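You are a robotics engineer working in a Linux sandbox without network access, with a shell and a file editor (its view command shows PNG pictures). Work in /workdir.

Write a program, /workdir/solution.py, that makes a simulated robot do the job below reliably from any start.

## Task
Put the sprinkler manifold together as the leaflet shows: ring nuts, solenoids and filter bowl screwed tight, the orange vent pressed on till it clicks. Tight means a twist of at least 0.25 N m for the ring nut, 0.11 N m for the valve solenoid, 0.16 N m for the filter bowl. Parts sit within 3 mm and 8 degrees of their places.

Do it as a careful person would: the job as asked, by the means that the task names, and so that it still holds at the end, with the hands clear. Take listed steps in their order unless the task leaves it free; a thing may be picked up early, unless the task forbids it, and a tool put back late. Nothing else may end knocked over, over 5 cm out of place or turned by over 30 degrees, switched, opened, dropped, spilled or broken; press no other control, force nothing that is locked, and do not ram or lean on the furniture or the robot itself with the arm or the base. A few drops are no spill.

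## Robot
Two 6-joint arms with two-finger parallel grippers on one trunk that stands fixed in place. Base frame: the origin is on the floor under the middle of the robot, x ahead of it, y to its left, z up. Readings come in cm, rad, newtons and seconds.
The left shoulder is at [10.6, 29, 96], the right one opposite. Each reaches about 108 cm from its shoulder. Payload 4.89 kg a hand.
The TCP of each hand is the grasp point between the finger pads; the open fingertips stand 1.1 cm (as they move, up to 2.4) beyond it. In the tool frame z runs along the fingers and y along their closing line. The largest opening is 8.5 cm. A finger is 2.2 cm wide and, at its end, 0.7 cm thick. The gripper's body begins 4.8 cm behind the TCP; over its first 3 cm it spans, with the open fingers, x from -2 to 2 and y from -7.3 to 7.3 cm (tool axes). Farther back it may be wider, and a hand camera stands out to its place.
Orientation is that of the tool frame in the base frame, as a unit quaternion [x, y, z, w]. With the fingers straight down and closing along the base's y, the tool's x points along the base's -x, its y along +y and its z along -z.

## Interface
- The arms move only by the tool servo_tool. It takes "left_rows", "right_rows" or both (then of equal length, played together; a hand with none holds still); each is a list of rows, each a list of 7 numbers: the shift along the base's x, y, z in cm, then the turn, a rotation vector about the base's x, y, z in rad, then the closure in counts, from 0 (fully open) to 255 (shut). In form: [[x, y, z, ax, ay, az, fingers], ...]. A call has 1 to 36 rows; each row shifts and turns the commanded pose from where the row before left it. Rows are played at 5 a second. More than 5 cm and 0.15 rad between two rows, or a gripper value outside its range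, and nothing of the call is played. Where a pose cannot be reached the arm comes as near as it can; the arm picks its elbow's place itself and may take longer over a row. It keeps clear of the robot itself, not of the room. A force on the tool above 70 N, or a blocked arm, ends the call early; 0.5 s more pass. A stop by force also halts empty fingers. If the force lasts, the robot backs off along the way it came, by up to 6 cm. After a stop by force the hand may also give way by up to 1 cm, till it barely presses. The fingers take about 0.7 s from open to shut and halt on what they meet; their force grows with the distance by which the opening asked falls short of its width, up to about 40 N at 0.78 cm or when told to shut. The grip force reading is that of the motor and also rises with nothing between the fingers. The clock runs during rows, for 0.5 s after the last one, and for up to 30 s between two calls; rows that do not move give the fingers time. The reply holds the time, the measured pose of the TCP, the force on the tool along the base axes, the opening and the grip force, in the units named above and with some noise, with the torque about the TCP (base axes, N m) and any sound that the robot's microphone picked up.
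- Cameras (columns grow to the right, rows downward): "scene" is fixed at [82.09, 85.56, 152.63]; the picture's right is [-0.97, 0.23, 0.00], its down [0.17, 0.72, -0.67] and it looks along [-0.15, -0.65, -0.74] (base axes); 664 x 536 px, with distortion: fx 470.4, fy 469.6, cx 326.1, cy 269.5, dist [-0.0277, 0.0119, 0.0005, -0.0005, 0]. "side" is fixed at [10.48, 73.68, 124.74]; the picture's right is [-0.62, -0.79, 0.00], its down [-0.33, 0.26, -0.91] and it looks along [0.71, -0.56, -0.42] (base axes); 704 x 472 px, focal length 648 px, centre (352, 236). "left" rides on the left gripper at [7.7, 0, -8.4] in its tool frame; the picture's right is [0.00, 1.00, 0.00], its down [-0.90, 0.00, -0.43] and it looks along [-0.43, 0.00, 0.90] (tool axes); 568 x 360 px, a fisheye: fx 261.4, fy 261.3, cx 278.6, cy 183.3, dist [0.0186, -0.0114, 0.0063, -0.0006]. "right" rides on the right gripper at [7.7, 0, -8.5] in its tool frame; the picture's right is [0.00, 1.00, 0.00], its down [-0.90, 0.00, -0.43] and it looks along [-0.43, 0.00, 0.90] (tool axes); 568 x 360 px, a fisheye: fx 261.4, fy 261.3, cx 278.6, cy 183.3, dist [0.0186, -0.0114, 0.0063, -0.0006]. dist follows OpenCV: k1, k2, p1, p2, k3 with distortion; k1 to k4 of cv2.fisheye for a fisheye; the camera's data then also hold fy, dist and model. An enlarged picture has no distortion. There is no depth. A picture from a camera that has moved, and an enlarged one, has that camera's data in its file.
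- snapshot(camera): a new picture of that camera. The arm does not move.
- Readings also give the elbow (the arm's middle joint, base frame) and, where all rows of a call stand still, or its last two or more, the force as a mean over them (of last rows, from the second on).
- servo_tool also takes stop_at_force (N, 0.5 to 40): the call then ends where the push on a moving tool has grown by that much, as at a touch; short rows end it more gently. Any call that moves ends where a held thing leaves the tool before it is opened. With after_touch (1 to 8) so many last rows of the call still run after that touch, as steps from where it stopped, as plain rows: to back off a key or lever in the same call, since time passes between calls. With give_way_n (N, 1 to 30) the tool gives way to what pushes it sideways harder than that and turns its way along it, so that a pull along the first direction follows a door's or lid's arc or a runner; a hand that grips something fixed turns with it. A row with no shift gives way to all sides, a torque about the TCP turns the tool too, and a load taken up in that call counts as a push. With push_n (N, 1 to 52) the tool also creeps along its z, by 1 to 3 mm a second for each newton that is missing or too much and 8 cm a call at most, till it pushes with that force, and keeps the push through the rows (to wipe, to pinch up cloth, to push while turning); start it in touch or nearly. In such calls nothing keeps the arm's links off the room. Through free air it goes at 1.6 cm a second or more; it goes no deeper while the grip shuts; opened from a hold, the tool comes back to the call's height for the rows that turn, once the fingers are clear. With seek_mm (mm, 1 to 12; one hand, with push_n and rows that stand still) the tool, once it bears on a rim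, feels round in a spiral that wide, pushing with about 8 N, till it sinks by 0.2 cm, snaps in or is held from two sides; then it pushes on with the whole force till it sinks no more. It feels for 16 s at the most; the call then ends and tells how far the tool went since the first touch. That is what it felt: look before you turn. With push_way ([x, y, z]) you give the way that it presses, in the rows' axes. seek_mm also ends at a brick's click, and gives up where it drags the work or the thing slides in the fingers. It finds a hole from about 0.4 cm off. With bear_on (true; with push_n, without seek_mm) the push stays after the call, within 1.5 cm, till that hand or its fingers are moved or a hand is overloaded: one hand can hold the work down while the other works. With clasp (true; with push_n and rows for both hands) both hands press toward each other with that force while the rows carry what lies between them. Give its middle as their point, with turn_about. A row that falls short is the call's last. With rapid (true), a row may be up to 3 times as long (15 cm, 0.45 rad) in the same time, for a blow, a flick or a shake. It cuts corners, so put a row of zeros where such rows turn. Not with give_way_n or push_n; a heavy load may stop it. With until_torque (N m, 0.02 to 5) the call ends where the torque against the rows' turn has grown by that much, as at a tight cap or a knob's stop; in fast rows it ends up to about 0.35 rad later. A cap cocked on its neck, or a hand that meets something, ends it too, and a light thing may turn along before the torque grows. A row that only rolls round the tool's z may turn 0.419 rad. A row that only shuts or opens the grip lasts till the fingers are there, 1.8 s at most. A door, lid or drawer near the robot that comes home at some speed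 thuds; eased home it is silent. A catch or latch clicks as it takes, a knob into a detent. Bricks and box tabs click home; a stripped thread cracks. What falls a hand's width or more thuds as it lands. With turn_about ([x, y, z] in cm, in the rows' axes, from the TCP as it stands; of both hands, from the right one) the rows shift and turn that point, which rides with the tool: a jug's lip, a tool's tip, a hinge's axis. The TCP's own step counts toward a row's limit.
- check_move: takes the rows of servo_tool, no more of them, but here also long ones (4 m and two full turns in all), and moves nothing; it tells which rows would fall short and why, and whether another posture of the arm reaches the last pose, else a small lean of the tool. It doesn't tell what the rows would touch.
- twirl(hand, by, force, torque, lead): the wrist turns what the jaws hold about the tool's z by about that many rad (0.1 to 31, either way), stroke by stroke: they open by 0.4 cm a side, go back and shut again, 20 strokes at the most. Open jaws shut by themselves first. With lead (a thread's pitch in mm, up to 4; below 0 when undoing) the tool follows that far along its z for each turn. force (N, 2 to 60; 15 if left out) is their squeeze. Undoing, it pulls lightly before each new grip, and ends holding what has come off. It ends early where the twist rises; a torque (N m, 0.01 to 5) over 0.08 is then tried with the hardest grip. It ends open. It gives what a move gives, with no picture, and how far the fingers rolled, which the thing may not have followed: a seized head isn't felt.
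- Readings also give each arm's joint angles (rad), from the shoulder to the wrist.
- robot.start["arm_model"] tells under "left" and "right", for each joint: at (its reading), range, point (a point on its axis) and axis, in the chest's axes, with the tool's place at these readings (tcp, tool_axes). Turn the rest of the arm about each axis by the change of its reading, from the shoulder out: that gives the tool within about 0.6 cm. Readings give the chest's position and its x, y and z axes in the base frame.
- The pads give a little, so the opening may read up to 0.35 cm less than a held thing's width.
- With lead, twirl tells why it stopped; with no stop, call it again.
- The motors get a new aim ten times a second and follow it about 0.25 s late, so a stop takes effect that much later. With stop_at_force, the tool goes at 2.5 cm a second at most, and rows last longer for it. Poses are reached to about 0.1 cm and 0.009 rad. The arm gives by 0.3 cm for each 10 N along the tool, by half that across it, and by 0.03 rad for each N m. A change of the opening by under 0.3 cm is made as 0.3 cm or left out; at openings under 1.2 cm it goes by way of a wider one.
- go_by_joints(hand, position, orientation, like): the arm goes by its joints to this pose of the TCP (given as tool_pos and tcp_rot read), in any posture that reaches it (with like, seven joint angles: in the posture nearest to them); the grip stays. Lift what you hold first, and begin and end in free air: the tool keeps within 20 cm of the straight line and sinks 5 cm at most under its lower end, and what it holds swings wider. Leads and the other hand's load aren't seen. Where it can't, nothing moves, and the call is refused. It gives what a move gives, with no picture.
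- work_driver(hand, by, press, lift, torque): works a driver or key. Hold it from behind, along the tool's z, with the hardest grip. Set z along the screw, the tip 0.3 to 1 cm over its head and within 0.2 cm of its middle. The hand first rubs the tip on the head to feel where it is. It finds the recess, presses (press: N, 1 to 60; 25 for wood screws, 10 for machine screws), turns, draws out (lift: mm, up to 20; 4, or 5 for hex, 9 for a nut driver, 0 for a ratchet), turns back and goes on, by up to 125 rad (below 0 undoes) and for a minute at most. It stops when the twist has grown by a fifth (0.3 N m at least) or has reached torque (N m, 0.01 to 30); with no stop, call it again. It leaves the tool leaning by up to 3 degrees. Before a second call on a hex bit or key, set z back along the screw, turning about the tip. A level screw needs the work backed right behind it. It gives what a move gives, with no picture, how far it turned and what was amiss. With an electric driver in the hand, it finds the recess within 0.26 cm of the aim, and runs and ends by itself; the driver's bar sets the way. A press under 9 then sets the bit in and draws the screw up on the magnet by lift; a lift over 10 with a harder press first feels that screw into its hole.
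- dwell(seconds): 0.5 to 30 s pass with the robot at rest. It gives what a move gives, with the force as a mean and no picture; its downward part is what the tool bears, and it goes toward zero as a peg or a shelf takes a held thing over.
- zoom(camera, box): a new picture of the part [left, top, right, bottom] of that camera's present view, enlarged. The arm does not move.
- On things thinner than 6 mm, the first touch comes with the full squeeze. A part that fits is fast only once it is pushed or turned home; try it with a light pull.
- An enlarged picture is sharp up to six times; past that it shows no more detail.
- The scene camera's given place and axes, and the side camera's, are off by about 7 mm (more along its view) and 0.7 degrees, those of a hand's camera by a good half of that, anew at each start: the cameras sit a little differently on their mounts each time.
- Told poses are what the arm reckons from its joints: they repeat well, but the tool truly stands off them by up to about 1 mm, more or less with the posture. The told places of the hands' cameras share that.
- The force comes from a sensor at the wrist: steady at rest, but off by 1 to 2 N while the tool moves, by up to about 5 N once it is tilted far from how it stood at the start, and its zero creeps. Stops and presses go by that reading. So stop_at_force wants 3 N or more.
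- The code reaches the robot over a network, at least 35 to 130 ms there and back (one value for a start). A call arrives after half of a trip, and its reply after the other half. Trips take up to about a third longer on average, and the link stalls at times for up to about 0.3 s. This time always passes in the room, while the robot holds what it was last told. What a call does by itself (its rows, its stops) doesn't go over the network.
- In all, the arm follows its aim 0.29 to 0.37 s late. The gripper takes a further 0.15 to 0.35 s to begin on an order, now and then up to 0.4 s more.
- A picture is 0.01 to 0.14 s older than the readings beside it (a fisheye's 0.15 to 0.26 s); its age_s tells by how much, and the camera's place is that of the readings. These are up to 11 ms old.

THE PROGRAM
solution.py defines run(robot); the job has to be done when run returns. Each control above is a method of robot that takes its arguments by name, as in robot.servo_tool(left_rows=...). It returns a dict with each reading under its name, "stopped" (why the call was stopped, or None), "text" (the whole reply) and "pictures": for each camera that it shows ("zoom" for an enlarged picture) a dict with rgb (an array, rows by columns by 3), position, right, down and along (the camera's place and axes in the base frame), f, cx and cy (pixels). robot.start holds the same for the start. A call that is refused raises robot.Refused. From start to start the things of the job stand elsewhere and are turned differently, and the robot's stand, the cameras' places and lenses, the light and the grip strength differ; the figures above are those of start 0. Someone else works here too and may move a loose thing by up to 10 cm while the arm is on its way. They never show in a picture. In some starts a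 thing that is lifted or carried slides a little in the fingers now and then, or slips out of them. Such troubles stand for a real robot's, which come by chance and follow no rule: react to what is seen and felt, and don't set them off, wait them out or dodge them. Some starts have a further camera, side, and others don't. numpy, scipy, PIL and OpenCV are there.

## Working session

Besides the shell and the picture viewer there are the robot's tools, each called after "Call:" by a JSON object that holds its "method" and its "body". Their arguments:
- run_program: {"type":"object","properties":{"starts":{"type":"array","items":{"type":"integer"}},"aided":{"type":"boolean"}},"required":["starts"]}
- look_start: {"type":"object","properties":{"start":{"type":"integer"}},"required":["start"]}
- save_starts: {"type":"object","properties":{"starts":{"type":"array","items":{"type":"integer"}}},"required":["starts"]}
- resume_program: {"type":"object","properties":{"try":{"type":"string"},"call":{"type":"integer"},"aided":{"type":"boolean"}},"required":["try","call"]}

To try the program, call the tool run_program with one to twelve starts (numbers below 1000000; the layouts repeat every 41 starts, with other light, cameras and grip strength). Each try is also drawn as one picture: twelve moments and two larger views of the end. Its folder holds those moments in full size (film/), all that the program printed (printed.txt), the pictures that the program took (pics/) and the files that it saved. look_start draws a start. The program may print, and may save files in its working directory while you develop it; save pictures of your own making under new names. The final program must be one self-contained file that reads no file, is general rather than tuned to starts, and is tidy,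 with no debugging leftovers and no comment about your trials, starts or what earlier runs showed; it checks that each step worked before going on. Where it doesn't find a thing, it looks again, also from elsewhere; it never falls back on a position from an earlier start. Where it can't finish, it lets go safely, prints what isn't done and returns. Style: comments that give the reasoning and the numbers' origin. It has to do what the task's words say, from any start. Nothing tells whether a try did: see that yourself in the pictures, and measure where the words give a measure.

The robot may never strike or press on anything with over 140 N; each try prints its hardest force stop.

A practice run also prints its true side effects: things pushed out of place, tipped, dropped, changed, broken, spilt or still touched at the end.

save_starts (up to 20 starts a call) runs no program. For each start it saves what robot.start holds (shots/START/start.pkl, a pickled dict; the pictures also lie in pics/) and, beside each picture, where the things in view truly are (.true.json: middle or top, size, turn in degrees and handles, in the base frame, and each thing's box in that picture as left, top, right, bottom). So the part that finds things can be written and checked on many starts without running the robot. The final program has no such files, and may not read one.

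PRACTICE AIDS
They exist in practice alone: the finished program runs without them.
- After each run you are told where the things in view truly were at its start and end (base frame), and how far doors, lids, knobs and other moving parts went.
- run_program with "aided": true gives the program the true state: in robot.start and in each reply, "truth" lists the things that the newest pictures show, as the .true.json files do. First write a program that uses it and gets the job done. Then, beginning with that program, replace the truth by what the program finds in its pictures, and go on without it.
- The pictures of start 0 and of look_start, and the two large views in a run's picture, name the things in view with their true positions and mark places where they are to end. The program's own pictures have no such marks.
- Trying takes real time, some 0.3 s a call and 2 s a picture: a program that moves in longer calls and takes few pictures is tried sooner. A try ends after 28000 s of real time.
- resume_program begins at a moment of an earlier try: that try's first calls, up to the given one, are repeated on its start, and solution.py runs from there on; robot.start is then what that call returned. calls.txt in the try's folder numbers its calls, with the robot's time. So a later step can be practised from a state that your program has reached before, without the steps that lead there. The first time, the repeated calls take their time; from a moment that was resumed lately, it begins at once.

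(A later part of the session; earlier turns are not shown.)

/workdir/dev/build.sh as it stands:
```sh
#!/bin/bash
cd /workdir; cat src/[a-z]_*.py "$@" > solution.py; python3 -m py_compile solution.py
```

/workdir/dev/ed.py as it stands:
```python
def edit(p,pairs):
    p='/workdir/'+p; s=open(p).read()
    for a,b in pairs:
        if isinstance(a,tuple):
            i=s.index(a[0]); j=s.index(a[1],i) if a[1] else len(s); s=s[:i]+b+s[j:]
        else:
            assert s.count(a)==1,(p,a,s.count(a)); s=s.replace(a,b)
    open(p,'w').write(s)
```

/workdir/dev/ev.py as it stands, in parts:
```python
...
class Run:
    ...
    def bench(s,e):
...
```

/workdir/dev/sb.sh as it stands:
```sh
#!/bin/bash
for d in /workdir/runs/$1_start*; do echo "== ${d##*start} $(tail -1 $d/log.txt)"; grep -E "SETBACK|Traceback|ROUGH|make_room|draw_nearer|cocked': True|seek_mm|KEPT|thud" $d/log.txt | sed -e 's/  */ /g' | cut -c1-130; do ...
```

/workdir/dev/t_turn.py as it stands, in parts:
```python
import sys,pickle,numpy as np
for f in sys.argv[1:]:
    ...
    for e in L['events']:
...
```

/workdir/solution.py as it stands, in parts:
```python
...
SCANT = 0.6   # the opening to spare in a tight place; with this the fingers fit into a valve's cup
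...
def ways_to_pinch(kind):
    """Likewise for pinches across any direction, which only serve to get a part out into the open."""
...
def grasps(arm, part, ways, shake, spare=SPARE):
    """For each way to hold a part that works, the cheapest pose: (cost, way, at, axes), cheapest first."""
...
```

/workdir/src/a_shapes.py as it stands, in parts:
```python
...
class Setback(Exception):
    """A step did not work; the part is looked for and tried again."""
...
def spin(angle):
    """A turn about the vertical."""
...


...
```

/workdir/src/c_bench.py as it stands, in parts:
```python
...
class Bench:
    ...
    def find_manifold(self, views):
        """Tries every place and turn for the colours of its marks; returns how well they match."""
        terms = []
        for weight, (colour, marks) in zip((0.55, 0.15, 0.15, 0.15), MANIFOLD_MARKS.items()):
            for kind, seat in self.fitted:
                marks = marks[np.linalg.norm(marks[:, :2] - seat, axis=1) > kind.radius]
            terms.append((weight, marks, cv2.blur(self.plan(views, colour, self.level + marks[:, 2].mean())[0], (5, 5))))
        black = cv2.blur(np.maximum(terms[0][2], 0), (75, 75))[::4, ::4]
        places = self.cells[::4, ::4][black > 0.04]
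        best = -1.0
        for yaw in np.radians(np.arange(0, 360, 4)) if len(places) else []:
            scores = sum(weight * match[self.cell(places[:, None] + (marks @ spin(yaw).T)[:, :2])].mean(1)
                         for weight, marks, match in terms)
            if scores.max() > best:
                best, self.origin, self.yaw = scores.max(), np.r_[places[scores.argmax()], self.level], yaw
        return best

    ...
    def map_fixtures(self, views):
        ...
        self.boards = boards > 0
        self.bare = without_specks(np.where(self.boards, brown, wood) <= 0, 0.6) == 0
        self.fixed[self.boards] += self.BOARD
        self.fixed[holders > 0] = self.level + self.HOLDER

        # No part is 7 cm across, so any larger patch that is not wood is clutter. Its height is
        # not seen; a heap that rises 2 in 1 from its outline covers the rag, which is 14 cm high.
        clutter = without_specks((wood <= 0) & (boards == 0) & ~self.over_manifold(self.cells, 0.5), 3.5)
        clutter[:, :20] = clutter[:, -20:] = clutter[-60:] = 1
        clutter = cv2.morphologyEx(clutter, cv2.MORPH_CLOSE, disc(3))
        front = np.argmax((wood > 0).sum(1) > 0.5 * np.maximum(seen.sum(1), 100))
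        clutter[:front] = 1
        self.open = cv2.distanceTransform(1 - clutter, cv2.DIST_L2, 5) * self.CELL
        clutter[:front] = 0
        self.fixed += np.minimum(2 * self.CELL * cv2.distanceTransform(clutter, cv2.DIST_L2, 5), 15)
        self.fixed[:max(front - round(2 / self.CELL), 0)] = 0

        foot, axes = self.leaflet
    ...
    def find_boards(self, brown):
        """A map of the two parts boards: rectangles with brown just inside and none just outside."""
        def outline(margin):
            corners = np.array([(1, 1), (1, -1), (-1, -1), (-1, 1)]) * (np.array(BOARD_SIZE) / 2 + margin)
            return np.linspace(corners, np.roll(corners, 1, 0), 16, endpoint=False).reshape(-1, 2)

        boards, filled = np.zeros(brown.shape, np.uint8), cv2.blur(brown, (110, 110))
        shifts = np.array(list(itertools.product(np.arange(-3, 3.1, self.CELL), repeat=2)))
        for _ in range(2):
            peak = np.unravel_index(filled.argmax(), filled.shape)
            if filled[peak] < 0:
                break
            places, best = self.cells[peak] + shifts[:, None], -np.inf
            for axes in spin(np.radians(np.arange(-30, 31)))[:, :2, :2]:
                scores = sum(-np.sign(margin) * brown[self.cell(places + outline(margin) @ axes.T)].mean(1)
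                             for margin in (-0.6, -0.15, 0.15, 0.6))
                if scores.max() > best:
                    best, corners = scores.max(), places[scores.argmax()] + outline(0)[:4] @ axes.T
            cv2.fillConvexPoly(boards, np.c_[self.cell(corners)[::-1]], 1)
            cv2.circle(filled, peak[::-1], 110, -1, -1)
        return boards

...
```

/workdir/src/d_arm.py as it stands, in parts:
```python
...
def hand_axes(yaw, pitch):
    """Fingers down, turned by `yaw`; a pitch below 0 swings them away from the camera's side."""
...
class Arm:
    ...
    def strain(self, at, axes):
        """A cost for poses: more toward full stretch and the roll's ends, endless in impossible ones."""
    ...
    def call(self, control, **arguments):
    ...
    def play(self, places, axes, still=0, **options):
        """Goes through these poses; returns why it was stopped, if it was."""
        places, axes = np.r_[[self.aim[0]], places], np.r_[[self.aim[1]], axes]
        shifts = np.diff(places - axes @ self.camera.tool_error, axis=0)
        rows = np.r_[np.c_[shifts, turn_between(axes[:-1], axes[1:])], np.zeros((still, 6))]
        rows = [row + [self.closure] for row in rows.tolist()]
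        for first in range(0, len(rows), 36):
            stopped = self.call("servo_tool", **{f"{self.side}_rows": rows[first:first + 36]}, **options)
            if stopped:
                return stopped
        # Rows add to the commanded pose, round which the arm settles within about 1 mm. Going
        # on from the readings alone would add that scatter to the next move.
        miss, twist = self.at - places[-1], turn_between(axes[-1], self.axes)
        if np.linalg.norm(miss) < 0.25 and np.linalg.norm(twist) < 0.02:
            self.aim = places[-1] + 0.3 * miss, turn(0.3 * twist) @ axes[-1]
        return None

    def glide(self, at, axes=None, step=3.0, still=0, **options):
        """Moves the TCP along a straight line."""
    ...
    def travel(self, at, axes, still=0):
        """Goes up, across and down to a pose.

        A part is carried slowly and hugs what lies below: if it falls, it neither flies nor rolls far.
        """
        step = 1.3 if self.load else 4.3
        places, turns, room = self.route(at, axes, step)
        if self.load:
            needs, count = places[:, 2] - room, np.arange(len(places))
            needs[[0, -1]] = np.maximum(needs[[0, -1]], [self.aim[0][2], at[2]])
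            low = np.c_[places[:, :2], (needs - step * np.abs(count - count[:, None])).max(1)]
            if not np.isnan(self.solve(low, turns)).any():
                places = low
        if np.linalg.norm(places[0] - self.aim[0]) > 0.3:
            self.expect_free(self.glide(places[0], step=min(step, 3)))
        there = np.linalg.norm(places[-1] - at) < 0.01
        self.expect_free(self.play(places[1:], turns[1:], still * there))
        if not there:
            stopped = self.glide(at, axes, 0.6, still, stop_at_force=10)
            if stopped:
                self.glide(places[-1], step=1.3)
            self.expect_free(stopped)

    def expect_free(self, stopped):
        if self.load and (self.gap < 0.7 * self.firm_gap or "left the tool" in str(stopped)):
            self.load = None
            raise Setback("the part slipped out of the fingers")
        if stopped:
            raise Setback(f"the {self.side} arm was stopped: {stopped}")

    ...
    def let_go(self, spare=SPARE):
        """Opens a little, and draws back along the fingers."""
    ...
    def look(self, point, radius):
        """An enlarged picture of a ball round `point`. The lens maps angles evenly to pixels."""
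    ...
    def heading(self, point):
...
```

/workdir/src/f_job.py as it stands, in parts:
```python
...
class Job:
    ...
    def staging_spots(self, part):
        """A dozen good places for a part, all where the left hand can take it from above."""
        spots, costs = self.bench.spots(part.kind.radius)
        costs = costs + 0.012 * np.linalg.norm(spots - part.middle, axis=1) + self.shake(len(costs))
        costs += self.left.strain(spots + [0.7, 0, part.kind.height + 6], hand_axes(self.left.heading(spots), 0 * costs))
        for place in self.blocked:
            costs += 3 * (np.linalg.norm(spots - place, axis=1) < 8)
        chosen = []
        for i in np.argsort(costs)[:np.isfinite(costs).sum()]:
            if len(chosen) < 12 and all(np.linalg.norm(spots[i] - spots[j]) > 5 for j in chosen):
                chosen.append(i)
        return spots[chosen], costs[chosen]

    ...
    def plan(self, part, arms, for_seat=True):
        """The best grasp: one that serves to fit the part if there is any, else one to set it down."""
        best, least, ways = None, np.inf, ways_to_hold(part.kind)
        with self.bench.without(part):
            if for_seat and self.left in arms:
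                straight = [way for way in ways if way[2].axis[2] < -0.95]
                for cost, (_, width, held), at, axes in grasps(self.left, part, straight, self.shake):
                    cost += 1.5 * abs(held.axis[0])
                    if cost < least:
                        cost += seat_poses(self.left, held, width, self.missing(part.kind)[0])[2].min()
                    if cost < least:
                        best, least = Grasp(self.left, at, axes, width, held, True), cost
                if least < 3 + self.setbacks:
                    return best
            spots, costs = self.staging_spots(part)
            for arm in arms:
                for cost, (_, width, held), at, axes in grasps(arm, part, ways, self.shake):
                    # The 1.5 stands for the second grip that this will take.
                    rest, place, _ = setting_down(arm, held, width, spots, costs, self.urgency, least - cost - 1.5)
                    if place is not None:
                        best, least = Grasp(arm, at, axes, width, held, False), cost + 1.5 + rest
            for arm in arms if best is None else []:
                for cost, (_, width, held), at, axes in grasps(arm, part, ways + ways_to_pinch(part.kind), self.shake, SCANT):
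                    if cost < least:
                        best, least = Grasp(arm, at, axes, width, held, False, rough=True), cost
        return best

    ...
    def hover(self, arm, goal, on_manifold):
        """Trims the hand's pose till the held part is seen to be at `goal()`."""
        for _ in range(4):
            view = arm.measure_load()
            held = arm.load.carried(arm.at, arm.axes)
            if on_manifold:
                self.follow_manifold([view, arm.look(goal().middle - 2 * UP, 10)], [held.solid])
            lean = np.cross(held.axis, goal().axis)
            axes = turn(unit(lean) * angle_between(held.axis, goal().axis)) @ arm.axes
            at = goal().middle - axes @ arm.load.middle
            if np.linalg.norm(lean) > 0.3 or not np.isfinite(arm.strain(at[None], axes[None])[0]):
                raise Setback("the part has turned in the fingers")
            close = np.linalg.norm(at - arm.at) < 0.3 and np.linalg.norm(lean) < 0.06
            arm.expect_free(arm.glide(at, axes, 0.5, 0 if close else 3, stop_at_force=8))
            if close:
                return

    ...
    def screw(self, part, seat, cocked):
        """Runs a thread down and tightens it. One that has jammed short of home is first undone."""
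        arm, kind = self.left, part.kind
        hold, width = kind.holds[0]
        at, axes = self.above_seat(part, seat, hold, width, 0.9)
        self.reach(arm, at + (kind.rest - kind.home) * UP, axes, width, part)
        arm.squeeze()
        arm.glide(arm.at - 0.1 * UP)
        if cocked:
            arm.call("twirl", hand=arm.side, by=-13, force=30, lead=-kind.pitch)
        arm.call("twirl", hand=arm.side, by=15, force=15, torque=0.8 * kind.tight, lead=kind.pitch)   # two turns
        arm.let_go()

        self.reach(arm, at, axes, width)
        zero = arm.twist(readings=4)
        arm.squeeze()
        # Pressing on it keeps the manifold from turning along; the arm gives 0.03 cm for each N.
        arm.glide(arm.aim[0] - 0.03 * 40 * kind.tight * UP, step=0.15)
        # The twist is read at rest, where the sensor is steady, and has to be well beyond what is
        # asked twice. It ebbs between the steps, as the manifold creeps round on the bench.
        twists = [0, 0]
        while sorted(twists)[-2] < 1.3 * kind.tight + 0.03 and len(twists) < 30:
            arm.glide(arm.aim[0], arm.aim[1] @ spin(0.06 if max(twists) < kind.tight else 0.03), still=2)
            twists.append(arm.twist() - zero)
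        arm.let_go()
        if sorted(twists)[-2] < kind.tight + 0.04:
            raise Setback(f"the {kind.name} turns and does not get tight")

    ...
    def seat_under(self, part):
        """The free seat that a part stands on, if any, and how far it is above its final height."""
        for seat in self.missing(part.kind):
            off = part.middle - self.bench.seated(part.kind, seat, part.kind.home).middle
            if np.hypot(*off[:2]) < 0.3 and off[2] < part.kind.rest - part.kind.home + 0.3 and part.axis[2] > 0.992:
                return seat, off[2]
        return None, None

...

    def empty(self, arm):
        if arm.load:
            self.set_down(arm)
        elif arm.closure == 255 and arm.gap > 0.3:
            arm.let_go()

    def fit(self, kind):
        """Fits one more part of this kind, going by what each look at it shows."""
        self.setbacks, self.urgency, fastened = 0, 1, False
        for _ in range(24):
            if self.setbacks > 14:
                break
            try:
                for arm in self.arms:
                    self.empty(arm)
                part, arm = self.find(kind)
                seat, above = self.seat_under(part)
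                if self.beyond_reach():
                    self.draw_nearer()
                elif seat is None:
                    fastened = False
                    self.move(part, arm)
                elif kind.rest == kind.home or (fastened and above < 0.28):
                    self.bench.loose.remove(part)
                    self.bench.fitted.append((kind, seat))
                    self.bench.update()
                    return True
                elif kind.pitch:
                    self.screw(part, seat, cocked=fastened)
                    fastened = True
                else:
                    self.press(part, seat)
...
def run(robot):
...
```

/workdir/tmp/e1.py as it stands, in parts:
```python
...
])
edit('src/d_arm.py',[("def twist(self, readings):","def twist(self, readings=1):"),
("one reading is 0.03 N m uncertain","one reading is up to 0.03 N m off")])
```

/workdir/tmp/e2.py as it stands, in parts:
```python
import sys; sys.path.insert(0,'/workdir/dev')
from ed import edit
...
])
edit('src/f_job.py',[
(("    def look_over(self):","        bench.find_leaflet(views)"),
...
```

```bash
cd /workdir; cat > tmp/e3.py <<'E'
import sys; sys.path.insert(0,'/workdir/dev')
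from ed import edit
edit('src/c_bench.py',[
("""            terms.append((weight, marks, cv2.blur(self.plan(views, colour, self.level + marks[:, 2].mean())[0], (5, 5))))
""","""            match, _ = self.plan(views, colour, self.level + marks[:, 2].mean())
            terms.append((weight, marks, cv2.blur(match, (5, 5))))
"""),
("""        black = cv2.blur(np.maximum(terms[0][2], 0), (75, 75))[::4, ::4]
""","""        # Only places with some black within the base's width (15 cm, 75 cells) are worth trying.
        black = cv2.blur(np.maximum(terms[0][2], 0), (75, 75))[::4, ::4]
"""),
("""        clutter[:, :20] = clutter[:, -20:] = clutter[-60:] = 1
""","""        clutter[:, :20] = clutter[:, -20:] = clutter[-60:] = 1   # the map's rim, which is badly seen
"""),
("""        boards, filled = np.zeros(brown.shape, np.uint8), cv2.blur(brown, (110, 110))
""","""        boards, filled = np.zeros(brown.shape, np.uint8), cv2.blur(brown, (110, 110))   # a board's width
"""),
])
edit('src/f_job.py',[
("""        costs += self.left.strain(spots + [0.7, 0, part.kind.height + 6], hand_axes(self.left.heading(spots), 0 * costs))
""","""        above = spots + [0.7, 0, part.kind.height + 6]   # where the next grip would begin, with some reserve
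        costs += self.left.strain(above, hand_axes(self.left.heading(spots), 0 * costs))
"""),
("""            for arm in arms if best is None else []:
                for cost, (_, width, held), at, axes in grasps(arm, part, ways + ways_to_pinch(part.kind), self.shake, SCANT):
""","""            for arm in arms if best is None else []:
                pinches = ways + ways_to_pinch(part.kind)
                for cost, (_, width, held), at, axes in grasps(arm, part, pinches, self.shake, SCANT):
"""),
("""                if least < 3 + self.setbacks:
""","""                if least < 3 + self.setbacks:   # no way with a second grip would be much cheaper
"""),
("""            close = np.linalg.norm(at - arm.at) < 0.3 and np.linalg.norm(lean) < 0.06
""","""            # A correction this small comes out true, so it needs no further look.
            close = np.linalg.norm(at - arm.at) < 0.3 and np.linalg.norm(lean) < 0.06
"""),
("""        arm.call("twirl", hand=arm.side, by=15, force=15, torque=0.8 * kind.tight, lead=kind.pitch)   # two turns
""","""        # The threads have two turns (12.6 rad). The quick strokes stop short of tight, as they stop late.
        arm.call("twirl", hand=arm.side, by=15, force=15, torque=0.8 * kind.tight, lead=kind.pitch)
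"""),
("""        # Pressing on it keeps the manifold from turning along; the arm gives 0.03 cm for each N.
""","""        # Pressing on it with 40 N for each N m keeps the manifold from turning along; the arm gives 0.03 cm a N.
"""),
('''        """The free seat that a part stands on, if any, and how far it is above its final height."""
''','''        """The free seat that a part stands on, if any, and how far it is above its final height.

        The bounds are the task's: 3 mm, and a little under 8 degrees.
        """
'''),
("""        for _ in range(24):
            if self.setbacks > 14:
""","""        for _ in range(24):   # a part takes up to five rounds if nothing goes wrong
            if self.setbacks > 14:
"""),
("""                elif kind.rest == kind.home or (fastened and above < 0.28):
""","""                elif kind.rest == kind.home or (fastened and above < 0.28):   # loose threads stand 0.4 higher
"""),
('''    def empty(self, arm):
''','''    def empty(self, arm):
        """Frees a hand that a setback has left holding something."""
'''),
])
edit('src/d_arm.py',[
("""        for first in range(0, len(rows), 36):
""","""        for first in range(0, len(rows), 36):   # the most that one call takes
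"""),
('''    def expect_free(self, stopped):
''','''    def expect_free(self, stopped):
        """Checks after a move that nothing was in its way and that the load is still held."""
'''),
("""        step = 1.3 if self.load else 4.3
""","""        step = 1.3 if self.load else 4.3   # cm a row; 5 is the limit
"""),
])
E
python3 tmp/e3.py; awk 'length>120{print FILENAME": "FNR": "$0}' src/*.py; dev/build.sh; python3 -m pyflakes solution.py 2>&1 | head; grep -n "look_over\|job\." dev/h_*.py | cut -c1-150 | head -20; dev/build.sh dev/h_log.py
```

```text
python3.13: No module named pyflakes
dev/h_log.py:17:    B=H.job.bench; return dict(origin=B.origin,yaw=B.yaw,fitted=[(k.name,s) for k,s in B.fitted],loose=[pk(p) for p in B.loose],truth=
dev/h_log.py:94:    if H.job.setbacks>=7 or H.sb>45: raise RuntimeError('harness: too many setbacks')
dev/h_log.py:98:    B=H.job.bench; pickle.dump(dict(events=H.events,cams={a.side:(a.camera.error,a.camera.wood) for a in H.job.arms},camdict={a.side:a
dev/h_log.py:104:    dump(); import resource,os; say('end; cpu',round(time.process_time()),'MB',resource.getrusage(0).ru_maxrss//1024,os.environ.get('
dev/h_resume.py:7:    job=Job(robot); B=job.bench; B.__dict__.update(d['bench']); B.origin,B.yaw=e['origin'],e['yaw']; B.fitted=[(K[n],x) for n,x in e
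dev/h_resume.py:8:    B.loose=[Part(K[p[0]],p[1],p[2]) for p in e['loose']]; B.update(); job.clarity=.55
dev/h_resume.py:9:    for a in job.arms: a.camera.__dict__.update(d['camdict'][a.side]); a.aim=a.at,a.axes; a.closure=255 if a.gap<.2 else int(max(0,2
dev/h_resume.py:10:    todo=[k for k in LEAFLET_ORDER for _ in job.missing(k)]
dev/h_resume.py:11:    all(job.fit(k) for k in todo[:int(count)]); job.finish()
```

Call:
{"method": "run_program", "body": {"starts": [99,100,101,102,103,104,105,106], "aided": true}}

```text
start 99: the program ran to its end; ended at 1532 s after 695 calls; force stops 0; side effects: none; picture: runs/029_start99/film.png
truly, at the start (base frame, cm): sprinkler manifold middle [77.4, 20.6, 77.5], turned 177.0 degrees; valve diaphragm middle [80.8, 43.1, 76.2], turned 170.0 degrees; bonnet spring middle [73.6, 49.7, 76.3], turned 114.0 degrees; valve bonnet middle [91.8, 58.2, 76.6], turned -93.0 degrees; valve diaphragm middle [95.2, 44.1, 76.2], turned -180.0 degrees; bonnet spring middle [93.1, 49.8, 76.3], turned 89.0 degrees; valve bonnet middle [79.4, 65.9, 75.4], turned 173.0 degrees; filter screen middle [84.1, 59.3, 78.1], turned -24.0 degrees; ring nut middle [73.2, -0.7, 76.1], turned 20.0 degrees; valve solenoid middle [82.3, -6.0, 76.5], turned 82.0 degrees; ring nut middle [74.3, -9.3, 76.1], turned 103.0 degrees; valve solenoid middle [72.3, -18.4, 75.3], turned -105.0 degrees; filter bowl middle [91.6, -11.1, 78.5], turned -90.0 degrees; air vent middle [93.5, -5.0, 76.8], turned -56.0 degrees; parts board middle [83.4, -5.6, 75.0], turned -90.0 degrees
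truly, at the end (base frame, cm): sprinkler manifold middle [77.0, 20.8, 77.5], turned 177.0 degrees; valve diaphragm middle [77.2, 23.1, 80.1], turned 154.0 degrees; bonnet spring middle [68.3, 23.6, 80.6], turned 99.0 degrees; valve bonnet middle [68.2, 23.6, 80.9], turned -108.0 degrees; valve diaphragm middle [68.2, 23.6, 80.1], turned 164.0 degrees; bonnet spring middle [77.1, 23.1, 80.6], turned 74.0 degrees; valve bonnet middle [77.2, 23.1, 80.9], turned -172.0 degrees; filter screen middle [86.1, 22.7, 81.9], turned -39.0 degrees; ring nut middle [68.2, 23.6, 80.1], turned 38.0 degrees; valve solenoid middle [67.9, 17.0, 81.4], turned -9.0 degrees; ring nut middle [77.2, 23.2, 80.1], turned 125.0 degrees; valve solenoid middle [76.8, 16.6, 81.4], turned 169.0 degrees; filter bowl middle [86.2, 22.7, 82.4], turned -52.0 degrees; air vent middle [85.8, 16.1, 80.6], turned -117.0 degrees
fitted 13

start 100: the program ran to its end; ended at 1784 s after 772 calls; force stops 0; side effects: none; picture: runs/029_start100/film.png
truly, at the start (base frame, cm): sprinkler manifold middle [78.6, 16.3, 77.5], turned 2.0 degrees; valve diaphragm middle [74.3, 35.8, 76.2], turned -22.0 degrees; bonnet spring middle [92.9, 59.8, 75.1], turned -5.0 degrees; valve bonnet middle [82.1, 58.6, 76.2], turned 138.0 degrees; valve diaphragm middle [96.8, 40.9, 75.6], turned -110.0 degrees; bonnet spring middle [94.3, 46.1, 76.3], turned 9.0 degrees; valve bonnet middle [73.1, 48.7, 76.6], turned -46.0 degrees; filter screen middle [85.2, 46.5, 78.1], turned 83.0 degrees; ring nut middle [80.6, 1.8, 75.8], turned -110.0 degrees; valve solenoid middle [81.9, -13.9, 76.5], turned 175.0 degrees; ring nut middle [77.9, -22.1, 75.9], turned -87.0 degrees; valve solenoid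 middle [81.1, -26.3, 75.3], turned 49.0 degrees; filter bowl middle [97.7, -14.3, 76.7], turned -26.0 degrees; air vent middle [89.7, -10.9, 76.8], turned 13.0 degrees; parts board middle [83.6, -10.3, 75.0], turned -91.0 degrees
truly, at the end (base frame, cm): sprinkler manifold middle [78.3, 16.4, 77.5], turned 2.0 degrees; valve diaphragm middle [78.3, 14.0, 80.1], turned -37.0 degrees; bonnet spring middle [78.3, 14.0, 80.6], turned -111.0 degrees; valve bonnet middle [87.3, 14.3, 80.9], turned 60.0 degrees; valve diaphragm middle [87.3, 14.3, 80.1], turned -87.0 degrees; bonnet spring middle [87.2, 14.3, 80.6], turned -22.0 degrees; valve bonnet middle [78.3, 13.9, 80.9], turned -77.0 degrees; filter screen middle [69.3, 13.5, 81.9], turned 53.0 degrees; ring nut middle [78.4, 14.0, 80.1], turned 154.0 degrees; valve solenoid middle [78.1, 20.6, 81.4], turned 92.0 degrees; ring nut middle [87.3, 14.3, 80.1], turned -9.0 degrees; valve solenoid middle [87.1, 20.9, 81.4], turned -134.0 degrees; filter bowl middle [69.4, 13.6, 82.4], turned -137.0 degrees; air vent middle [69.1, 20.2, 80.6], turned 120.0 degrees
fitted 13

start 101: the program ran to its end; ended at 1684 s after 748 calls; force stops 0; side effects: none; picture: runs/029_start101/film.png
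truly, at the start (base frame, cm): sprinkler manifold middle [82.3, 18.5, 77.5], turned -95.0 degrees; valve diaphragm middle [71.3, 36.8, 76.2], turned -65.0 degrees; bonnet spring middle [95.4, 60.3, 75.1], turned 64.0 degrees; valve bonnet middle [73.3, 59.3, 76.0], turned -9.0 degrees; valve diaphragm middle [92.2, 39.0, 76.2], turned 0.0 degrees; bonnet spring middle [97.5, 41.0, 75.1], turned 164.0 degrees; valve bonnet middle [88.0, 61.1, 75.4], turned -93.0 degrees; filter screen middle [90.8, 54.1, 78.1], turned 173.0 degrees; ring nut middle [75.6, -4.3, 76.1], turned -129.0 degrees; valve solenoid middle [87.9, -15.0, 76.5], turned 22.0 degrees; ring nut middle [81.0, -14.7, 76.1], turned -79.0 degrees; valve solenoid middle [83.7, -20.9, 76.5], turned -13.0 degrees; filter bowl middle [96.8, 1.6, 76.0], turned -42.0 degrees; air vent middle [100.1, -6.4, 75.4], turned -92.0 degrees; parts board middle [84.5, -12.4, 75.0], turned -83.0 degrees; parts board middle [83.0, 46.5, 75.0], turned -90.0 degrees
truly, at the end (base frame, cm): sprinkler manifold middle [81.9, 18.5, 77.5], turned -95.0 degrees; valve diaphragm middle [79.5, 18.6, 80.1], turned -80.0 degrees; bonnet spring middle [78.7, 9.6, 80.6], turned 11.0 degrees; valve bonnet middle [78.8, 9.7, 80.9], turned -55.0 degrees; valve diaphragm middle [78.8, 9.6, 80.1], turned -18.0 degrees; bonnet spring middle [79.5, 18.6, 80.6], turned 134.0 degrees; valve bonnet middle [79.5, 18.6, 80.9], turned -79.0 degrees; filter screen middle [80.3, 27.6, 81.9], turned 157.0 degrees; ring nut middle [79.5, 18.7, 80.1], turned -123.0 degrees; valve solenoid middle [85.4, 9.1, 81.4], turned -42.0 degrees; ring nut middle [78.8, 9.7, 80.1], turned -59.0 degrees; valve solenoid middle [86.1, 18.1, 81.4], turned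 -10.0 degrees; filter bowl middle [80.3, 27.6, 82.4], turned 54.0 degrees; air vent middle [86.9, 27.1, 80.6], turned 16.0 degrees
fitted 13

start 102: the program ran to its end; ended at 1698 s after 775 calls; force stops 0; side effects: none; picture: runs/029_start102/film.png
truly, at the start (base frame, cm): sprinkler manifold middle [82.4, 15.2, 77.5], turned 9.0 degrees; valve diaphragm middle [73.6, 34.8, 75.9], turned -85.0 degrees; bonnet spring middle [72.1, 41.8, 76.3], turned -55.0 degrees; valve bonnet middle [79.6, 53.4, 76.6], turned -157.0 degrees; valve diaphragm middle [90.8, 41.5, 76.2], turned -86.0 degrees; bonnet spring middle [96.9, 38.3, 74.8], turned -91.0 degrees; valve bonnet middle [87.4, 47.9, 76.7], turned -97.0 degrees; filter screen middle [90.4, 59.4, 76.9], turned 126.0 degrees; ring nut middle [79.7, -8.5, 76.1], turned -4.0 degrees; valve solenoid middle [87.3, 0.1, 76.5], turned 101.0 degrees; ring nut middle [72.9, 0.5, 75.8], turned 164.0 degrees; valve solenoid middle [72.2, -9.7, 76.5], turned 60.0 degrees; filter bowl middle [91.2, -16.1, 78.5], turned -90.0 degrees; air vent middle [98.8, -13.5, 75.6], turned 18.0 degrees; parts board middle [83.0, -10.5, 75.0], turned -90.0 degrees; parts board middle [83.0, 46.5, 75.0], turned -90.0 degrees
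truly, at the end (base frame, cm): sprinkler manifold middle [82.3, 15.4, 77.5], turned 8.0 degrees; valve diaphragm middle [82.6, 13.1, 80.1], turned -86.0 degrees; bonnet spring middle [82.5, 13.1, 80.6], turned -86.0 degrees; valve bonnet middle [82.6, 13.0, 80.9], turned 176.0 degrees; valve diaphragm middle [91.5, 14.4, 80.1], turned -117.0 degrees; bonnet spring middle [91.5, 14.4, 80.6], turned -104.0 degrees; valve bonnet middle [91.5, 14.4, 80.9], turned -133.0 degrees; filter screen middle [73.8, 11.7, 81.9], turned 96.0 degrees; ring nut middle [91.5, 14.3, 80.1], turned -28.0 degrees; valve solenoid middle [90.6, 20.8, 81.4], turned 114.0 degrees; ring nut middle [82.6, 13.0, 80.1], turned -168.0 degrees; valve solenoid middle [81.7, 19.5, 81.4], turned -175.0 degrees; filter bowl middle [73.7, 11.7, 82.4], turned -69.0 degrees; air vent middle [72.8, 18.2, 80.6], turned -53.0 degrees
fitted 13

start 103: the program ran to its end; ended at 1583 s after 745 calls; force stops 0; side effects: none; picture: runs/029_start103/film.png
truly, at the start (base frame, cm): sprinkler manifold middle [82.3, 28.0, 77.5], turned 175.0 degrees; valve diaphragm middle [82.2, 45.6, 76.2], turned 124.0 degrees; bonnet spring middle [82.6, 63.3, 75.1], turned -78.0 degrees; valve bonnet middle [71.2, 52.3, 76.6], turned 57.0 degrees; valve diaphragm middle [89.3, 39.8, 75.9], turned -16.0 degrees; bonnet spring middle [97.7, 45.3, 75.1], turned -51.0 degrees; valve bonnet middle [92.3, 60.4, 76.6], turned -95.0 degrees; filter screen middle [83.8, 56.5, 78.1], turned -5.0 degrees; ring nut middle [72.7, 2.3, 76.1], turned 148.0 degrees; valve solenoid middle [80.8, 1.7, 76.5], turned -158.0 degrees; ring nut middle [70.8, -12.6, 75.7], turned -104.0 degrees; valve solenoid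 middle [78.0, -5.7, 76.5], turned 153.0 degrees; filter bowl middle [94.3, -11.7, 77.0], turned 69.0 degrees; air vent middle [89.2, -1.9, 76.8], turned 102.0 degrees; parts board middle [83.5, -4.1, 75.0], turned -94.0 degrees
truly, at the end (base frame, cm): sprinkler manifold middle [82.1, 27.8, 77.5], turned 171.0 degrees; valve diaphragm middle [73.6, 31.6, 80.1], turned 104.0 degrees; bonnet spring middle [73.6, 31.6, 80.6], turned -171.0 degrees; valve bonnet middle [82.5, 30.2, 80.9], turned 39.0 degrees; valve diaphragm middle [82.5, 30.1, 80.1], turned -100.0 degrees; bonnet spring middle [82.5, 30.1, 80.6], turned -71.0 degrees; valve bonnet middle [73.6, 31.6, 80.9], turned -111.0 degrees; filter screen middle [91.4, 28.6, 81.9], turned -20.0 degrees; ring nut middle [82.5, 30.1, 80.1], turned 151.0 degrees; valve solenoid middle [72.5, 25.1, 81.4], turned 21.0 degrees; ring nut middle [73.6, 31.6, 80.1], turned -146.0 degrees; valve solenoid middle [81.4, 23.6, 81.4], turned -131.0 degrees; filter bowl middle [91.3, 28.6, 82.4], turned -99.0 degrees; air vent middle [90.2, 22.1, 80.6], turned -153.0 degrees
fitted 13

start 104: the program ran to its end; ended at 1583 s after 715 calls; force stops 0; side effects: none; picture: runs/029_start104/film.png
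truly, at the start (base frame, cm): sprinkler manifold middle [78.0, 23.0, 77.5], turned 2.0 degrees; valve diaphragm middle [70.3, 50.2, 75.7], turned 163.0 degrees; bonnet spring middle [82.1, 42.7, 76.3], turned 30.0 degrees; valve bonnet middle [89.7, 48.1, 76.7], turned 135.0 degrees; valve diaphragm middle [97.8, 44.2, 75.0], turned 114.0 degrees; bonnet spring middle [94.4, 36.6, 76.3], turned -123.0 degrees; valve bonnet middle [72.5, 43.7, 76.6], turned -82.0 degrees; filter screen middle [88.1, 59.2, 76.9], turned -160.0 degrees; ring nut middle [70.5, -0.5, 75.7], turned 17.0 degrees; valve solenoid middle [91.2, -24.7, 75.3], turned -99.0 degrees; ring nut middle [75.2, -10.7, 76.1], turned 65.0 degrees; valve solenoid middle [80.0, 2.1, 76.0], turned 86.0 degrees; filter bowl middle [94.9, 3.5, 76.0], turned 163.0 degrees; air vent middle [96.4, -14.0, 75.6], turned -88.0 degrees; parts board middle [83.6, 45.7, 75.0], turned -88.0 degrees; parts board middle [83.1, -10.1, 75.0], turned -92.0 degrees
truly, at the end (base frame, cm): sprinkler manifold middle [77.9, 23.0, 77.5], turned 2.0 degrees; valve diaphragm middle [78.0, 20.6, 80.1], turned 148.0 degrees; bonnet spring middle [78.0, 20.5, 80.6], turned 15.0 degrees; valve bonnet middle [86.9, 20.9, 80.9], turned 120.0 degrees; valve diaphragm middle [86.9, 20.9, 80.1], turned 114.0 degrees; bonnet spring middle [87.0, 20.9, 80.6], turned -123.0 degrees; valve bonnet middle [77.9, 20.6, 80.9], turned -97.0 degrees; filter screen middle [69.0, 20.3, 81.9], turned -175.0 degrees; ring nut middle [77.9, 20.6, 80.1], turned 37.0 degrees; valve solenoid middle [77.7, 27.2, 81.4], turned -138.0 degrees; ring nut middle [86.9, 21.0, 80.1], turned 88.0 degrees; valve solenoid middle [86.7, 27.6, 81.4], turned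 -84.0 degrees; filter bowl middle [68.9, 20.3, 82.4], turned -117.0 degrees; air vent middle [68.7, 26.9, 80.6], turned -136.0 degrees
fitted 13

start 105: the program ran to its end; ended at 1725 s after 776 calls; force stops 0; side effects: none; picture: runs/029_start105/film.png
truly, at the start (base frame, cm): sprinkler manifold middle [83.0, 16.8, 77.5], turned 28.0 degrees; valve diaphragm middle [70.1, 38.9, 75.8], turned 55.0 degrees; bonnet spring middle [80.0, 44.1, 76.3], turned 39.0 degrees; valve bonnet middle [92.0, 60.5, 75.4], turned 31.0 degrees; valve diaphragm middle [98.3, 45.7, 75.0], turned 171.0 degrees; bonnet spring middle [90.5, 42.3, 76.3], turned 54.0 degrees; valve bonnet middle [83.3, 54.8, 76.6], turned -85.0 degrees; filter screen middle [71.6, 61.2, 76.9], turned 34.0 degrees; ring nut middle [75.3, -3.4, 76.1], turned -91.0 degrees; valve solenoid middle [103.7, -31.0, 75.3], turned -49.0 degrees; ring nut middle [76.6, -18.8, 76.1], turned 48.0 degrees; valve solenoid middle [87.6, -3.3, 76.5], turned 121.0 degrees; filter bowl middle [91.2, -16.1, 78.5], turned -90.0 degrees; air vent middle [96.6, -2.8, 75.6], turned -159.0 degrees; parts board middle [83.0, 46.5, 75.0], turned -90.0 degrees; parts board middle [83.0, -10.5, 75.0], turned -90.0 degrees
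truly, at the end (base frame, cm): sprinkler manifold middle [83.0, 16.9, 77.5], turned 28.0 degrees; valve diaphragm middle [84.1, 14.8, 80.1], turned 19.0 degrees; bonnet spring middle [92.1, 19.1, 80.6], turned 24.0 degrees; valve bonnet middle [92.1, 19.1, 80.9], turned -29.0 degrees; valve diaphragm middle [92.1, 19.1, 80.1], turned 156.0 degrees; bonnet spring middle [84.1, 14.9, 80.6], turned 25.0 degrees; valve bonnet middle [84.2, 14.8, 80.9], turned -72.0 degrees; filter screen middle [76.2, 10.6, 81.9], turned -10.0 degrees; ring nut middle [92.1, 19.0, 80.1], turned -69.0 degrees; valve solenoid middle [88.9, 24.9, 81.4], turned -161.0 degrees; ring nut middle [84.1, 14.8, 80.1], turned -6.0 degrees; valve solenoid middle [81.0, 20.6, 81.4], turned -10.0 degrees; filter bowl middle [76.2, 10.5, 82.4], turned -69.0 degrees; air vent middle [73.1, 16.3, 80.6], turned -144.0 degrees
fitted 13

start 106: the program ran to its end; ended at 1593 s after 708 calls; force stops 0; side effects: none; picture: runs/029_start106/film.png
truly, at the start (base frame, cm): sprinkler manifold middle [83.2, 21.5, 77.5], turned -7.0 degrees; valve diaphragm middle [86.0, 34.8, 75.9], turned 165.0 degrees; bonnet spring middle [72.1, 47.6, 76.3], turned 114.0 degrees; valve bonnet middle [82.7, 59.0, 76.1], turned -62.0 degrees; valve diaphragm middle [99.1, 43.6, 75.0], turned 166.0 degrees; bonnet spring middle [96.9, 34.6, 75.1], turned 153.0 degrees; valve bonnet middle [94.0, 54.3, 76.6], turned 131.0 degrees; filter screen middle [90.1, 60.0, 76.9], turned -92.0 degrees; ring nut middle [72.6, -3.0, 76.1], turned -134.0 degrees; valve solenoid middle [92.5, -23.9, 75.3], turned -59.0 degrees; ring nut middle [72.2, -16.3, 76.1], turned 132.0 degrees; valve solenoid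 middle [84.0, -19.0, 76.5], turned -47.0 degrees; filter bowl middle [93.0, -13.6, 77.2], turned 133.0 degrees; air vent middle [101.2, -10.7, 75.6], turned -155.0 degrees; parts board middle [83.0, 46.5, 75.0], turned -90.0 degrees; parts board middle [83.0, -10.0, 75.0], turned -83.0 degrees
truly, at the end (base frame, cm): sprinkler manifold middle [83.1, 21.4, 77.5], turned -7.0 degrees; valve diaphragm middle [82.8, 19.0, 80.1], turned -99.0 degrees; bonnet spring middle [82.8, 19.0, 80.6], turned 100.0 degrees; valve bonnet middle [82.8, 19.0, 80.9], turned -34.0 degrees; valve diaphragm middle [91.7, 17.9, 80.1], turned 153.0 degrees; bonnet spring middle [91.7, 18.0, 80.6], turned 168.0 degrees; valve bonnet middle [91.7, 18.0, 80.9], turned 145.0 degrees; filter screen middle [73.9, 20.2, 81.9], turned -108.0 degrees; ring nut middle [82.8, 19.1, 80.1], turned -127.0 degrees; valve solenoid middle [92.5, 24.5, 81.4], turned 133.0 degrees; ring nut middle [91.7, 18.0, 80.1], turned 154.0 degrees; valve solenoid middle [83.6, 25.6, 81.4], turned -128.0 degrees; filter bowl middle [73.8, 20.2, 82.4], turned -37.0 degrees; air vent middle [74.7, 26.7, 80.6], turned -38.0 degrees
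fitted 13
```

```bash
cd /workdir; dev/sb.sh 029 | cut -c1-150; grep -h "push_n" runs/029_*/log.txt | sed -e 's/.*servo//' -e 's/it sank.*first touch:/SANK/' -e 's/  */ /g' | cut -c1-120
```

```text
== 100   1784 c772 end; cpu 161 MB 353 1 2 fitted 13
 177 c81 !!!!! SETBACK the diaphragm is not where it was
 335 c156 ~ servo {'push_n': 6, 'seek_mm': 3} it sank and bears again, or is held from two sides; the comm ['the left tool went si
 1734 c749 ~ servo {'push_n': 6, 'seek_mm': 3} it sank and bears again, or is held from two sides; the comm ['the left tool went s
== 101   1684 c748 end; cpu 136 MB 353 1 2 fitted 13
 302 c151 ~ servo {'push_n': 6, 'seek_mm': 3} it sank and bears again, or is held from two sides; the comm ['the left tool went si
 425 c214 ~ servo {'push_n': 6, 'seek_mm': 3} it sank and bears again, or is held from two sides; the comm ['the left tool went si
== 102   1698 c775 end; cpu 150 MB 353 1 2 fitted 13
 999 c456 !!!!! SETBACK the part slipped out of the fingers
 1652 c752 ~ servo {'push_n': 6, 'seek_mm': 3} it sank and bears again, or is held from two sides; the comm ['the left tool went s
== 103   1583 c745 end; cpu 147 MB 355 1 2 fitted 13
 967 c451 !!!!! SETBACK the solenoid is not where it was
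 1537 c720 ~ servo {'push_n': 6, 'seek_mm': 3} it sank and bears again, or is held from two sides; the comm ['the left tool went s
== 104   1583 c715 end; cpu 135 MB 353 1 2 fitted 13
 1537 c692 ~ servo {'push_n': 6, 'seek_mm': 3} it sank and bears again, or is held from two sides; the comm ['the left tool went s
== 105   1725 c776 end; cpu 155 MB 355 1 2 fitted 13
 325 c169 !!!!! SETBACK the bonnet is not where it was
== 106   1593 c708 end; cpu 134 MB 356 1 2 fitted 13
== 99   1532 c695 end; cpu 132 MB 354 1 2 fitted 13
 1484 c670 ~ servo {'push_n': 6, 'seek_mm': 3} it sank and bears again, or is held from two sides; the comm ['the left tool went s
 {'push_n': 6} None [] [78.82 13.82 82.39] F [-2.1 0.6 6. ] Mz 0.01 gap 0.8
 {'push_n': 6} None [] [78.67 13.87 84.38] F [-1.1 0.4 5.8] Mz -0.01 gap 1.6
 {'push_n': 6, 'seek_mm': 3} SANK [0.12, -0.06, -1.43]'] [78.78 13.84 82.94] F [-0.6 -0.1 1.8] Mz 0.0 gap 1.6
 {'push_n': 6} None [] [68.99 20.41 84.32] F [-0.8 -2.8 5.1] Mz 0.04 gap 2.92
 {'push_n': 6, 'seek_mm': 3} SANK [0.08, -0.23, -1.63]'] [69.08 20.17 82.7 ] F [-1.6 -0.7 2.5] Mz 0.01 gap 2.92
 {'push_n': 6} None [] [79.25 9.69 84.37] F [-1. -0.2 5.1] Mz 0.01 gap 1.59
 {'push_n': 6, 'seek_mm': 3} SANK [-0.36, 0.17, 0.0]'] [78.85 9.87 83.04] F [ 1.6 -0.3 1.2] Mz 0.0 gap 1.59
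 {'push_n': 6} None [] [79.05 9.69 84.7 ] F [-1. 0.4 5.9] Mz 0.02 gap 2.96
 {'push_n': 6, 'seek_mm': 3} SANK [-0.18, -0.14, -0.81]'] [78.86 9.54 83.9 ] F [ 1.1 -0.3 0.8] Mz 0.01 gap 2.96
 {'push_n': 6} None [] [80.34 27.57 84.72] F [-0.8 -0.1 5.8] Mz 0.02 gap 2.12
 {'push_n': 6} None [] [90.39 20.9 83.89] F [-1.8 -1.5 4. ] Mz 0.03 gap 2.6
 {'push_n': 6} None [] [72.82 18.28 84.2 ] F [-1.4 -4.9 6.7] Mz 0.0 gap 2.92
 {'push_n': 6, 'seek_mm': 3} SANK [-0.08, -0.19, -1.56]'] [72.74 18.08 82.67] F [-0.8 -1.7 1.9] Mz 0.03 gap 2.92
 {'push_n': 6} None [] [72.53 25.19 83.86] F [2.5 0. 6. ] Mz 0.01 gap 2.55
 {'push_n': 6} None [] [90.08 22.19 84.26] F [0.9 1.8 7. ] Mz 0.0 gap 2.91
 {'push_n': 6, 'seek_mm': 3} SANK [0.16, 0.03, -1.55]'] [90.26 22.22 82.73] F [0.1 1.3 1.6] Mz 0.0 gap 2.91
 {'push_n': 6} None [] [77.97 20.48 82.89] F [0. 0. 0.] Mz 0.01 gap 1.55
 {'push_n': 6} None [] [68.61 26.6 84.16] F [-0.7 2.2 7. ] Mz 0.03 gap 2.92
 {'push_n': 6, 'seek_mm': 3} SANK [0.01, 0.26, -1.62]'] [68.62 26.85 82.53] F [-1.4 -0.3 1. ] Mz 0.01 gap 2.92
 {'push_n': 6} None [] [84.14 14.79 83.04] F [-1.7 -0.3 7.3] Mz 0.02 gap 1.6
 {'push_n': 6} None [] [80.95 20.57 83.95] F [-0.3 -0.2 4. ] Mz 0.01 gap 2.6
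 {'push_n': 6} None [] [74.66 26.71 82.82] F [ 1.2 -0.4 0.3] Mz 0.0 gap 2.92
 {'push_n': 6} None [] [77.54 22.91 82.88] F [-0.7 0.4 6.4] Mz 0.0 gap 1.56
 {'push_n': 6} None [] [85.88 15.95 84.4 ] F [-1.6 0.8 5.7] Mz 0.01 gap 2.96
 {'push_n': 6, 'seek_mm': 3} SANK [-0.05, 0.16, -1.61]'] [85.83 16.09 82.77] F [-0.8 -0.6 1.6] Mz 0.0 gap 2.96
```

```bash
cd /workdir; python3 - <<'E'
import subprocess,re,glob
fs=sorted(d.split('/')[-1] for d in glob.glob('runs/02[89]_*'))
for l in subprocess.run(['python3','dev/t_turn.py',*fs],capture_output=True,text=True).stdout.splitlines():
    v=re.findall(r'(\w+) z([\d.]+) rel(\d+) m([-\d.]+)',l); o=[]
    for a,b in zip(v,v[1:]):
        if a[0]==b[0] and float(a[1])>float(b[1])+.2: o.append(f"{a[0]}{(int(b[2])-int(a[2])+180)%360-180:+d}({float(b[3])-float(a[3]):+.0f})")
    print(l.split()[0],*o)
E
grep -h twists runs/029_*/log.txt | cut -c16-120 | head -40 | paste - - - - - | sed 's/twists//g; s/  */ /g' | cut -c1-230
```

```text
028_start91 nut-7(+0) nut-10(+0) sol+4(+0) sol+6(+0) bow+11(+0)
028_start92 nut-8(-1) nut-10(+0) sol+7(+0) sol+0(+0) bow+8(+0)
028_start93 nut-10(+1) nut-9(+0) sol+4(+0) sol+6(+0) bow+6(+0)
028_start94 nut-8(+0) nut-7(+0) sol+5(+0) sol+5(+0) bow+7(+0)
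028_start95 nut-10(+0) nut-13(+0) sol+6(+0) sol+6(+0) bow+6(+0)
028_start96 nut-10(+0) nut-13(-2) sol+5(+0) sol+7(+0) bow+8(+0)
028_start97 nut-10(+0) nut-14(-1) sol+6(+0) sol+5(+0) bow+9(+0)
028_start98 nut-9(+0) nut-7(+0) sol+7(+0) sol+5(+0) bow+4(+0)
029_start100 nut-10(+0) nut-10(+0) sol+3(+0) sol+7(+0) bow+5(+0)
029_start101 nut-9(+0) nut-12(+0) sol+4(+0) sol+3(+0) bow+6(+0)
029_start102 nut-12(-1) nut-9(+0) sol+5(+0) sol+1(+0) bow+6(+0)
029_start103 nut-9(-2) nut-10(-2) sol+4(+0) sol+3(-1) bow+5(+1)
029_start104 nut-9(+0) nut-8(+0) sol+4(+0) sol+5(+0) bow+4(+0)
029_start105 nut-7(+0) nut-9(+0) sol+6(+0) sol+6(+0) bow+7(+0)
029_start106 nut-9(+0) nut-9(+0) sol+7(+0) sol+5(+0) bow+7(+0)
029_start99 nut-9(+0) nut-11(-1) sol+4(+0) sol+6(+0) bow+8(+0)
wists 0.01* 0.43 0.22 0.11 0.23 0.25 0.46	wists 0.01* 0.45 0.83	wists 0.02* 0.18 0.20 0.19 0.19 0.20	wists 0.01* 0.18 0.18 0.19 0.20	wists 0.03* 0.31 0.33
wists 0.02* 0.44 0.50	wists 0.03* 0.30 0.32 0.78 0.78	wists 0.04* 0.18 0.18 0.20 0.22 0.22	wists 0.03* 0.19 0.20 0.20 0.22 0.21	wists 0.03* 0.30 0.31
wists -0.01* 0.77 0.82	wists 0.01* 0.34 0.24 0.08 0.04 0.31 0.45 0.45	wists 0.02* 0.19 0.19 0.21 0.22	wists 0.02* 0.14 0.18 0.16 0.18 0.21 0.20	wists 0.04* 0.26 0.29 0.33
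wists 0.03* 0.28 0.12 0.13 0.31 0.39 0.52	wists 0.02* 0.20 0.21 0.59 0.67	wists 0.01* 0.19 0.14 0.16 0.19	wists 0.03* 0.19 0.19 0.20 0.22 0.22	wists -0.00* 0.27 0.27
wists 0.01* 0.20 0.37 0.53	wists 0.01* 0.36 0.51 0.47	wists 0.01* 0.16 0.16 0.20 0.20	wists 0.02* 0.18 0.18 0.22 0.21	wists 0.03* 0.24 0.27 0.27 0.32 0.30
wists 0.02* 0.37 0.43 0.39	wists 0.01* 0.36 0.48 0.46	wists 0.01* 0.16 0.17 0.19 0.20	wists 0.02* 0.18 0.20 0.22	wists 0.03* 0.25 0.23 0.30 0.31
wists 0.01* 0.46 0.59	wists 0.00* 0.28 0.22 0.20 0.23 0.42 0.57	wists -0.01* 0.17 0.18	wists -0.01* 0.15 0.16 0.17 0.18	wists -0.01* 0.22 0.25 0.25
wists -0.01* 0.15 0.30 0.36 0.53	wists -0.00* 0.12 0.71 0.94	wists 0.00* 0.14 0.15 0.16 0.19 0.19	wists 0.01* 0.18 0.19 0.20	wists 0.01* 0.24 0.28 0.28
```

```bash
cd /workdir; grep -l "crack" runs/*/log.txt | head -3; cat > tmp/e4.py <<'E'
import sys; sys.path.insert(0,'/workdir/dev')
from ed import edit
edit('src/f_job.py',[
(("        # The twist is read at rest, where","            raise Setback(f\"the {kind.name} turns and"),
"""        # The twist is read at rest, where the sensor is steady, and is taken beyond what is asked by
        # several times a reading's error. Its peak counts: it ebbs as the manifold creeps on the bench.
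        twist = 0
        for _ in range(30):
            arm.glide(arm.aim[0], arm.aim[1] @ spin(0.05 if twist < kind.tight else 0.03), still=2)
            twist = max(twist, arm.twist() - zero)
            if twist > 1.3 * kind.tight + 0.05:
                break
        arm.let_go()
        if twist < kind.tight + 0.06:
"""),
])
E
python3 tmp/e4.py; cat dev/h_drop.py
```

```text
# ======== development harness: the harness itself lets parts fall, to exercise the recovery
H.rng=np.random.default_rng(time.time_ns()%2**31); H.dropped=set(); H.P=0.75
@wrap(Job,'pick_up')
def _(old,s,part,g):
    old(s,part,g); arm=g.arm; B=s.bench; key=(part.kind.name,len(B.fitted)); R=H.rng
    if key in H.dropped: return
    H.dropped.add(key)
    if R.random()>H.P: return
    seat=B.seated(part.kind,s.missing(part.kind)[0],part.kind.rim).middle; outline=np.vstack([*hand_points(round(arm.gap+1.2,1)),arm.load.skin[::9]])
    for _ in range(60):
        u=min(1,R.uniform(0.1,1.2)); axes=arm.axes@turn([0,R.uniform(-1,1),0]); at=part.middle*(1-u)+seat*u+R.normal(size=3)*2.5-axes@arm.load.middle
        v=spin(R.uniform(0,7))[:,0]*1.2; way=at+np.arange(5)[:,None]*v; T=np.array([axes]*5)
        way[:,2]+=R.uniform(1.6,4)-B.headroom(carried(outline,way,T),B.wide).min()
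        if axes[2,2]<-.4 and np.isfinite(arm.strain(way,T)).all() and B.open[B.cell(at)]>6: break
    else: return
    arm.travel(way[0],axes); p=arm.load.carried(arm.at,arm.axes); arm.closure=int(max(0,255*(1-(arm.gap+1.2)/WIDEST))); arm.play(way[1:],T[1:]); arm.load=None
    arm.glide(arm.aim[0]+4*UP); r=arm.robot.snapshot(camera='scene'); keep=H.truth; H.truth=r['truth']; e=terr(p); H.truth=keep
    q=e and p.middle-e[0]; say('DROP',p.kind.name,'from',p.middle,'to',q,'tilt',e and e[1],'local',e and (q-B.origin)@spin(B.yaw))
    raise Setback('harness drop')
@wrap(Job,'fit')
def _(old,s,kind):
    if not s.missing(kind): return True
    try:
        if old(s,kind): return True
    except RuntimeError: traceback.print_exc(limit=-3,file=H.log)
    say('LOST',kind.name); seat=s.missing(kind)[0]; s.setbacks=0; s.stale=True; H.sb=0; dump(); H.lost=getattr(H,'lost',0)+1
    for k in LEAFLET_ORDER: k.seats=[x for x in k.seats if x!=seat or (k,x) in s.bench.fitted]
    return H.lost<3
```

```bash
cd /workdir; sed -i 's/H.P=0.75/H.P=0.5/' dev/h_drop.py; dev/build.sh dev/h_log.py dev/h_drop.py && echo ok
```

```text
ok
```

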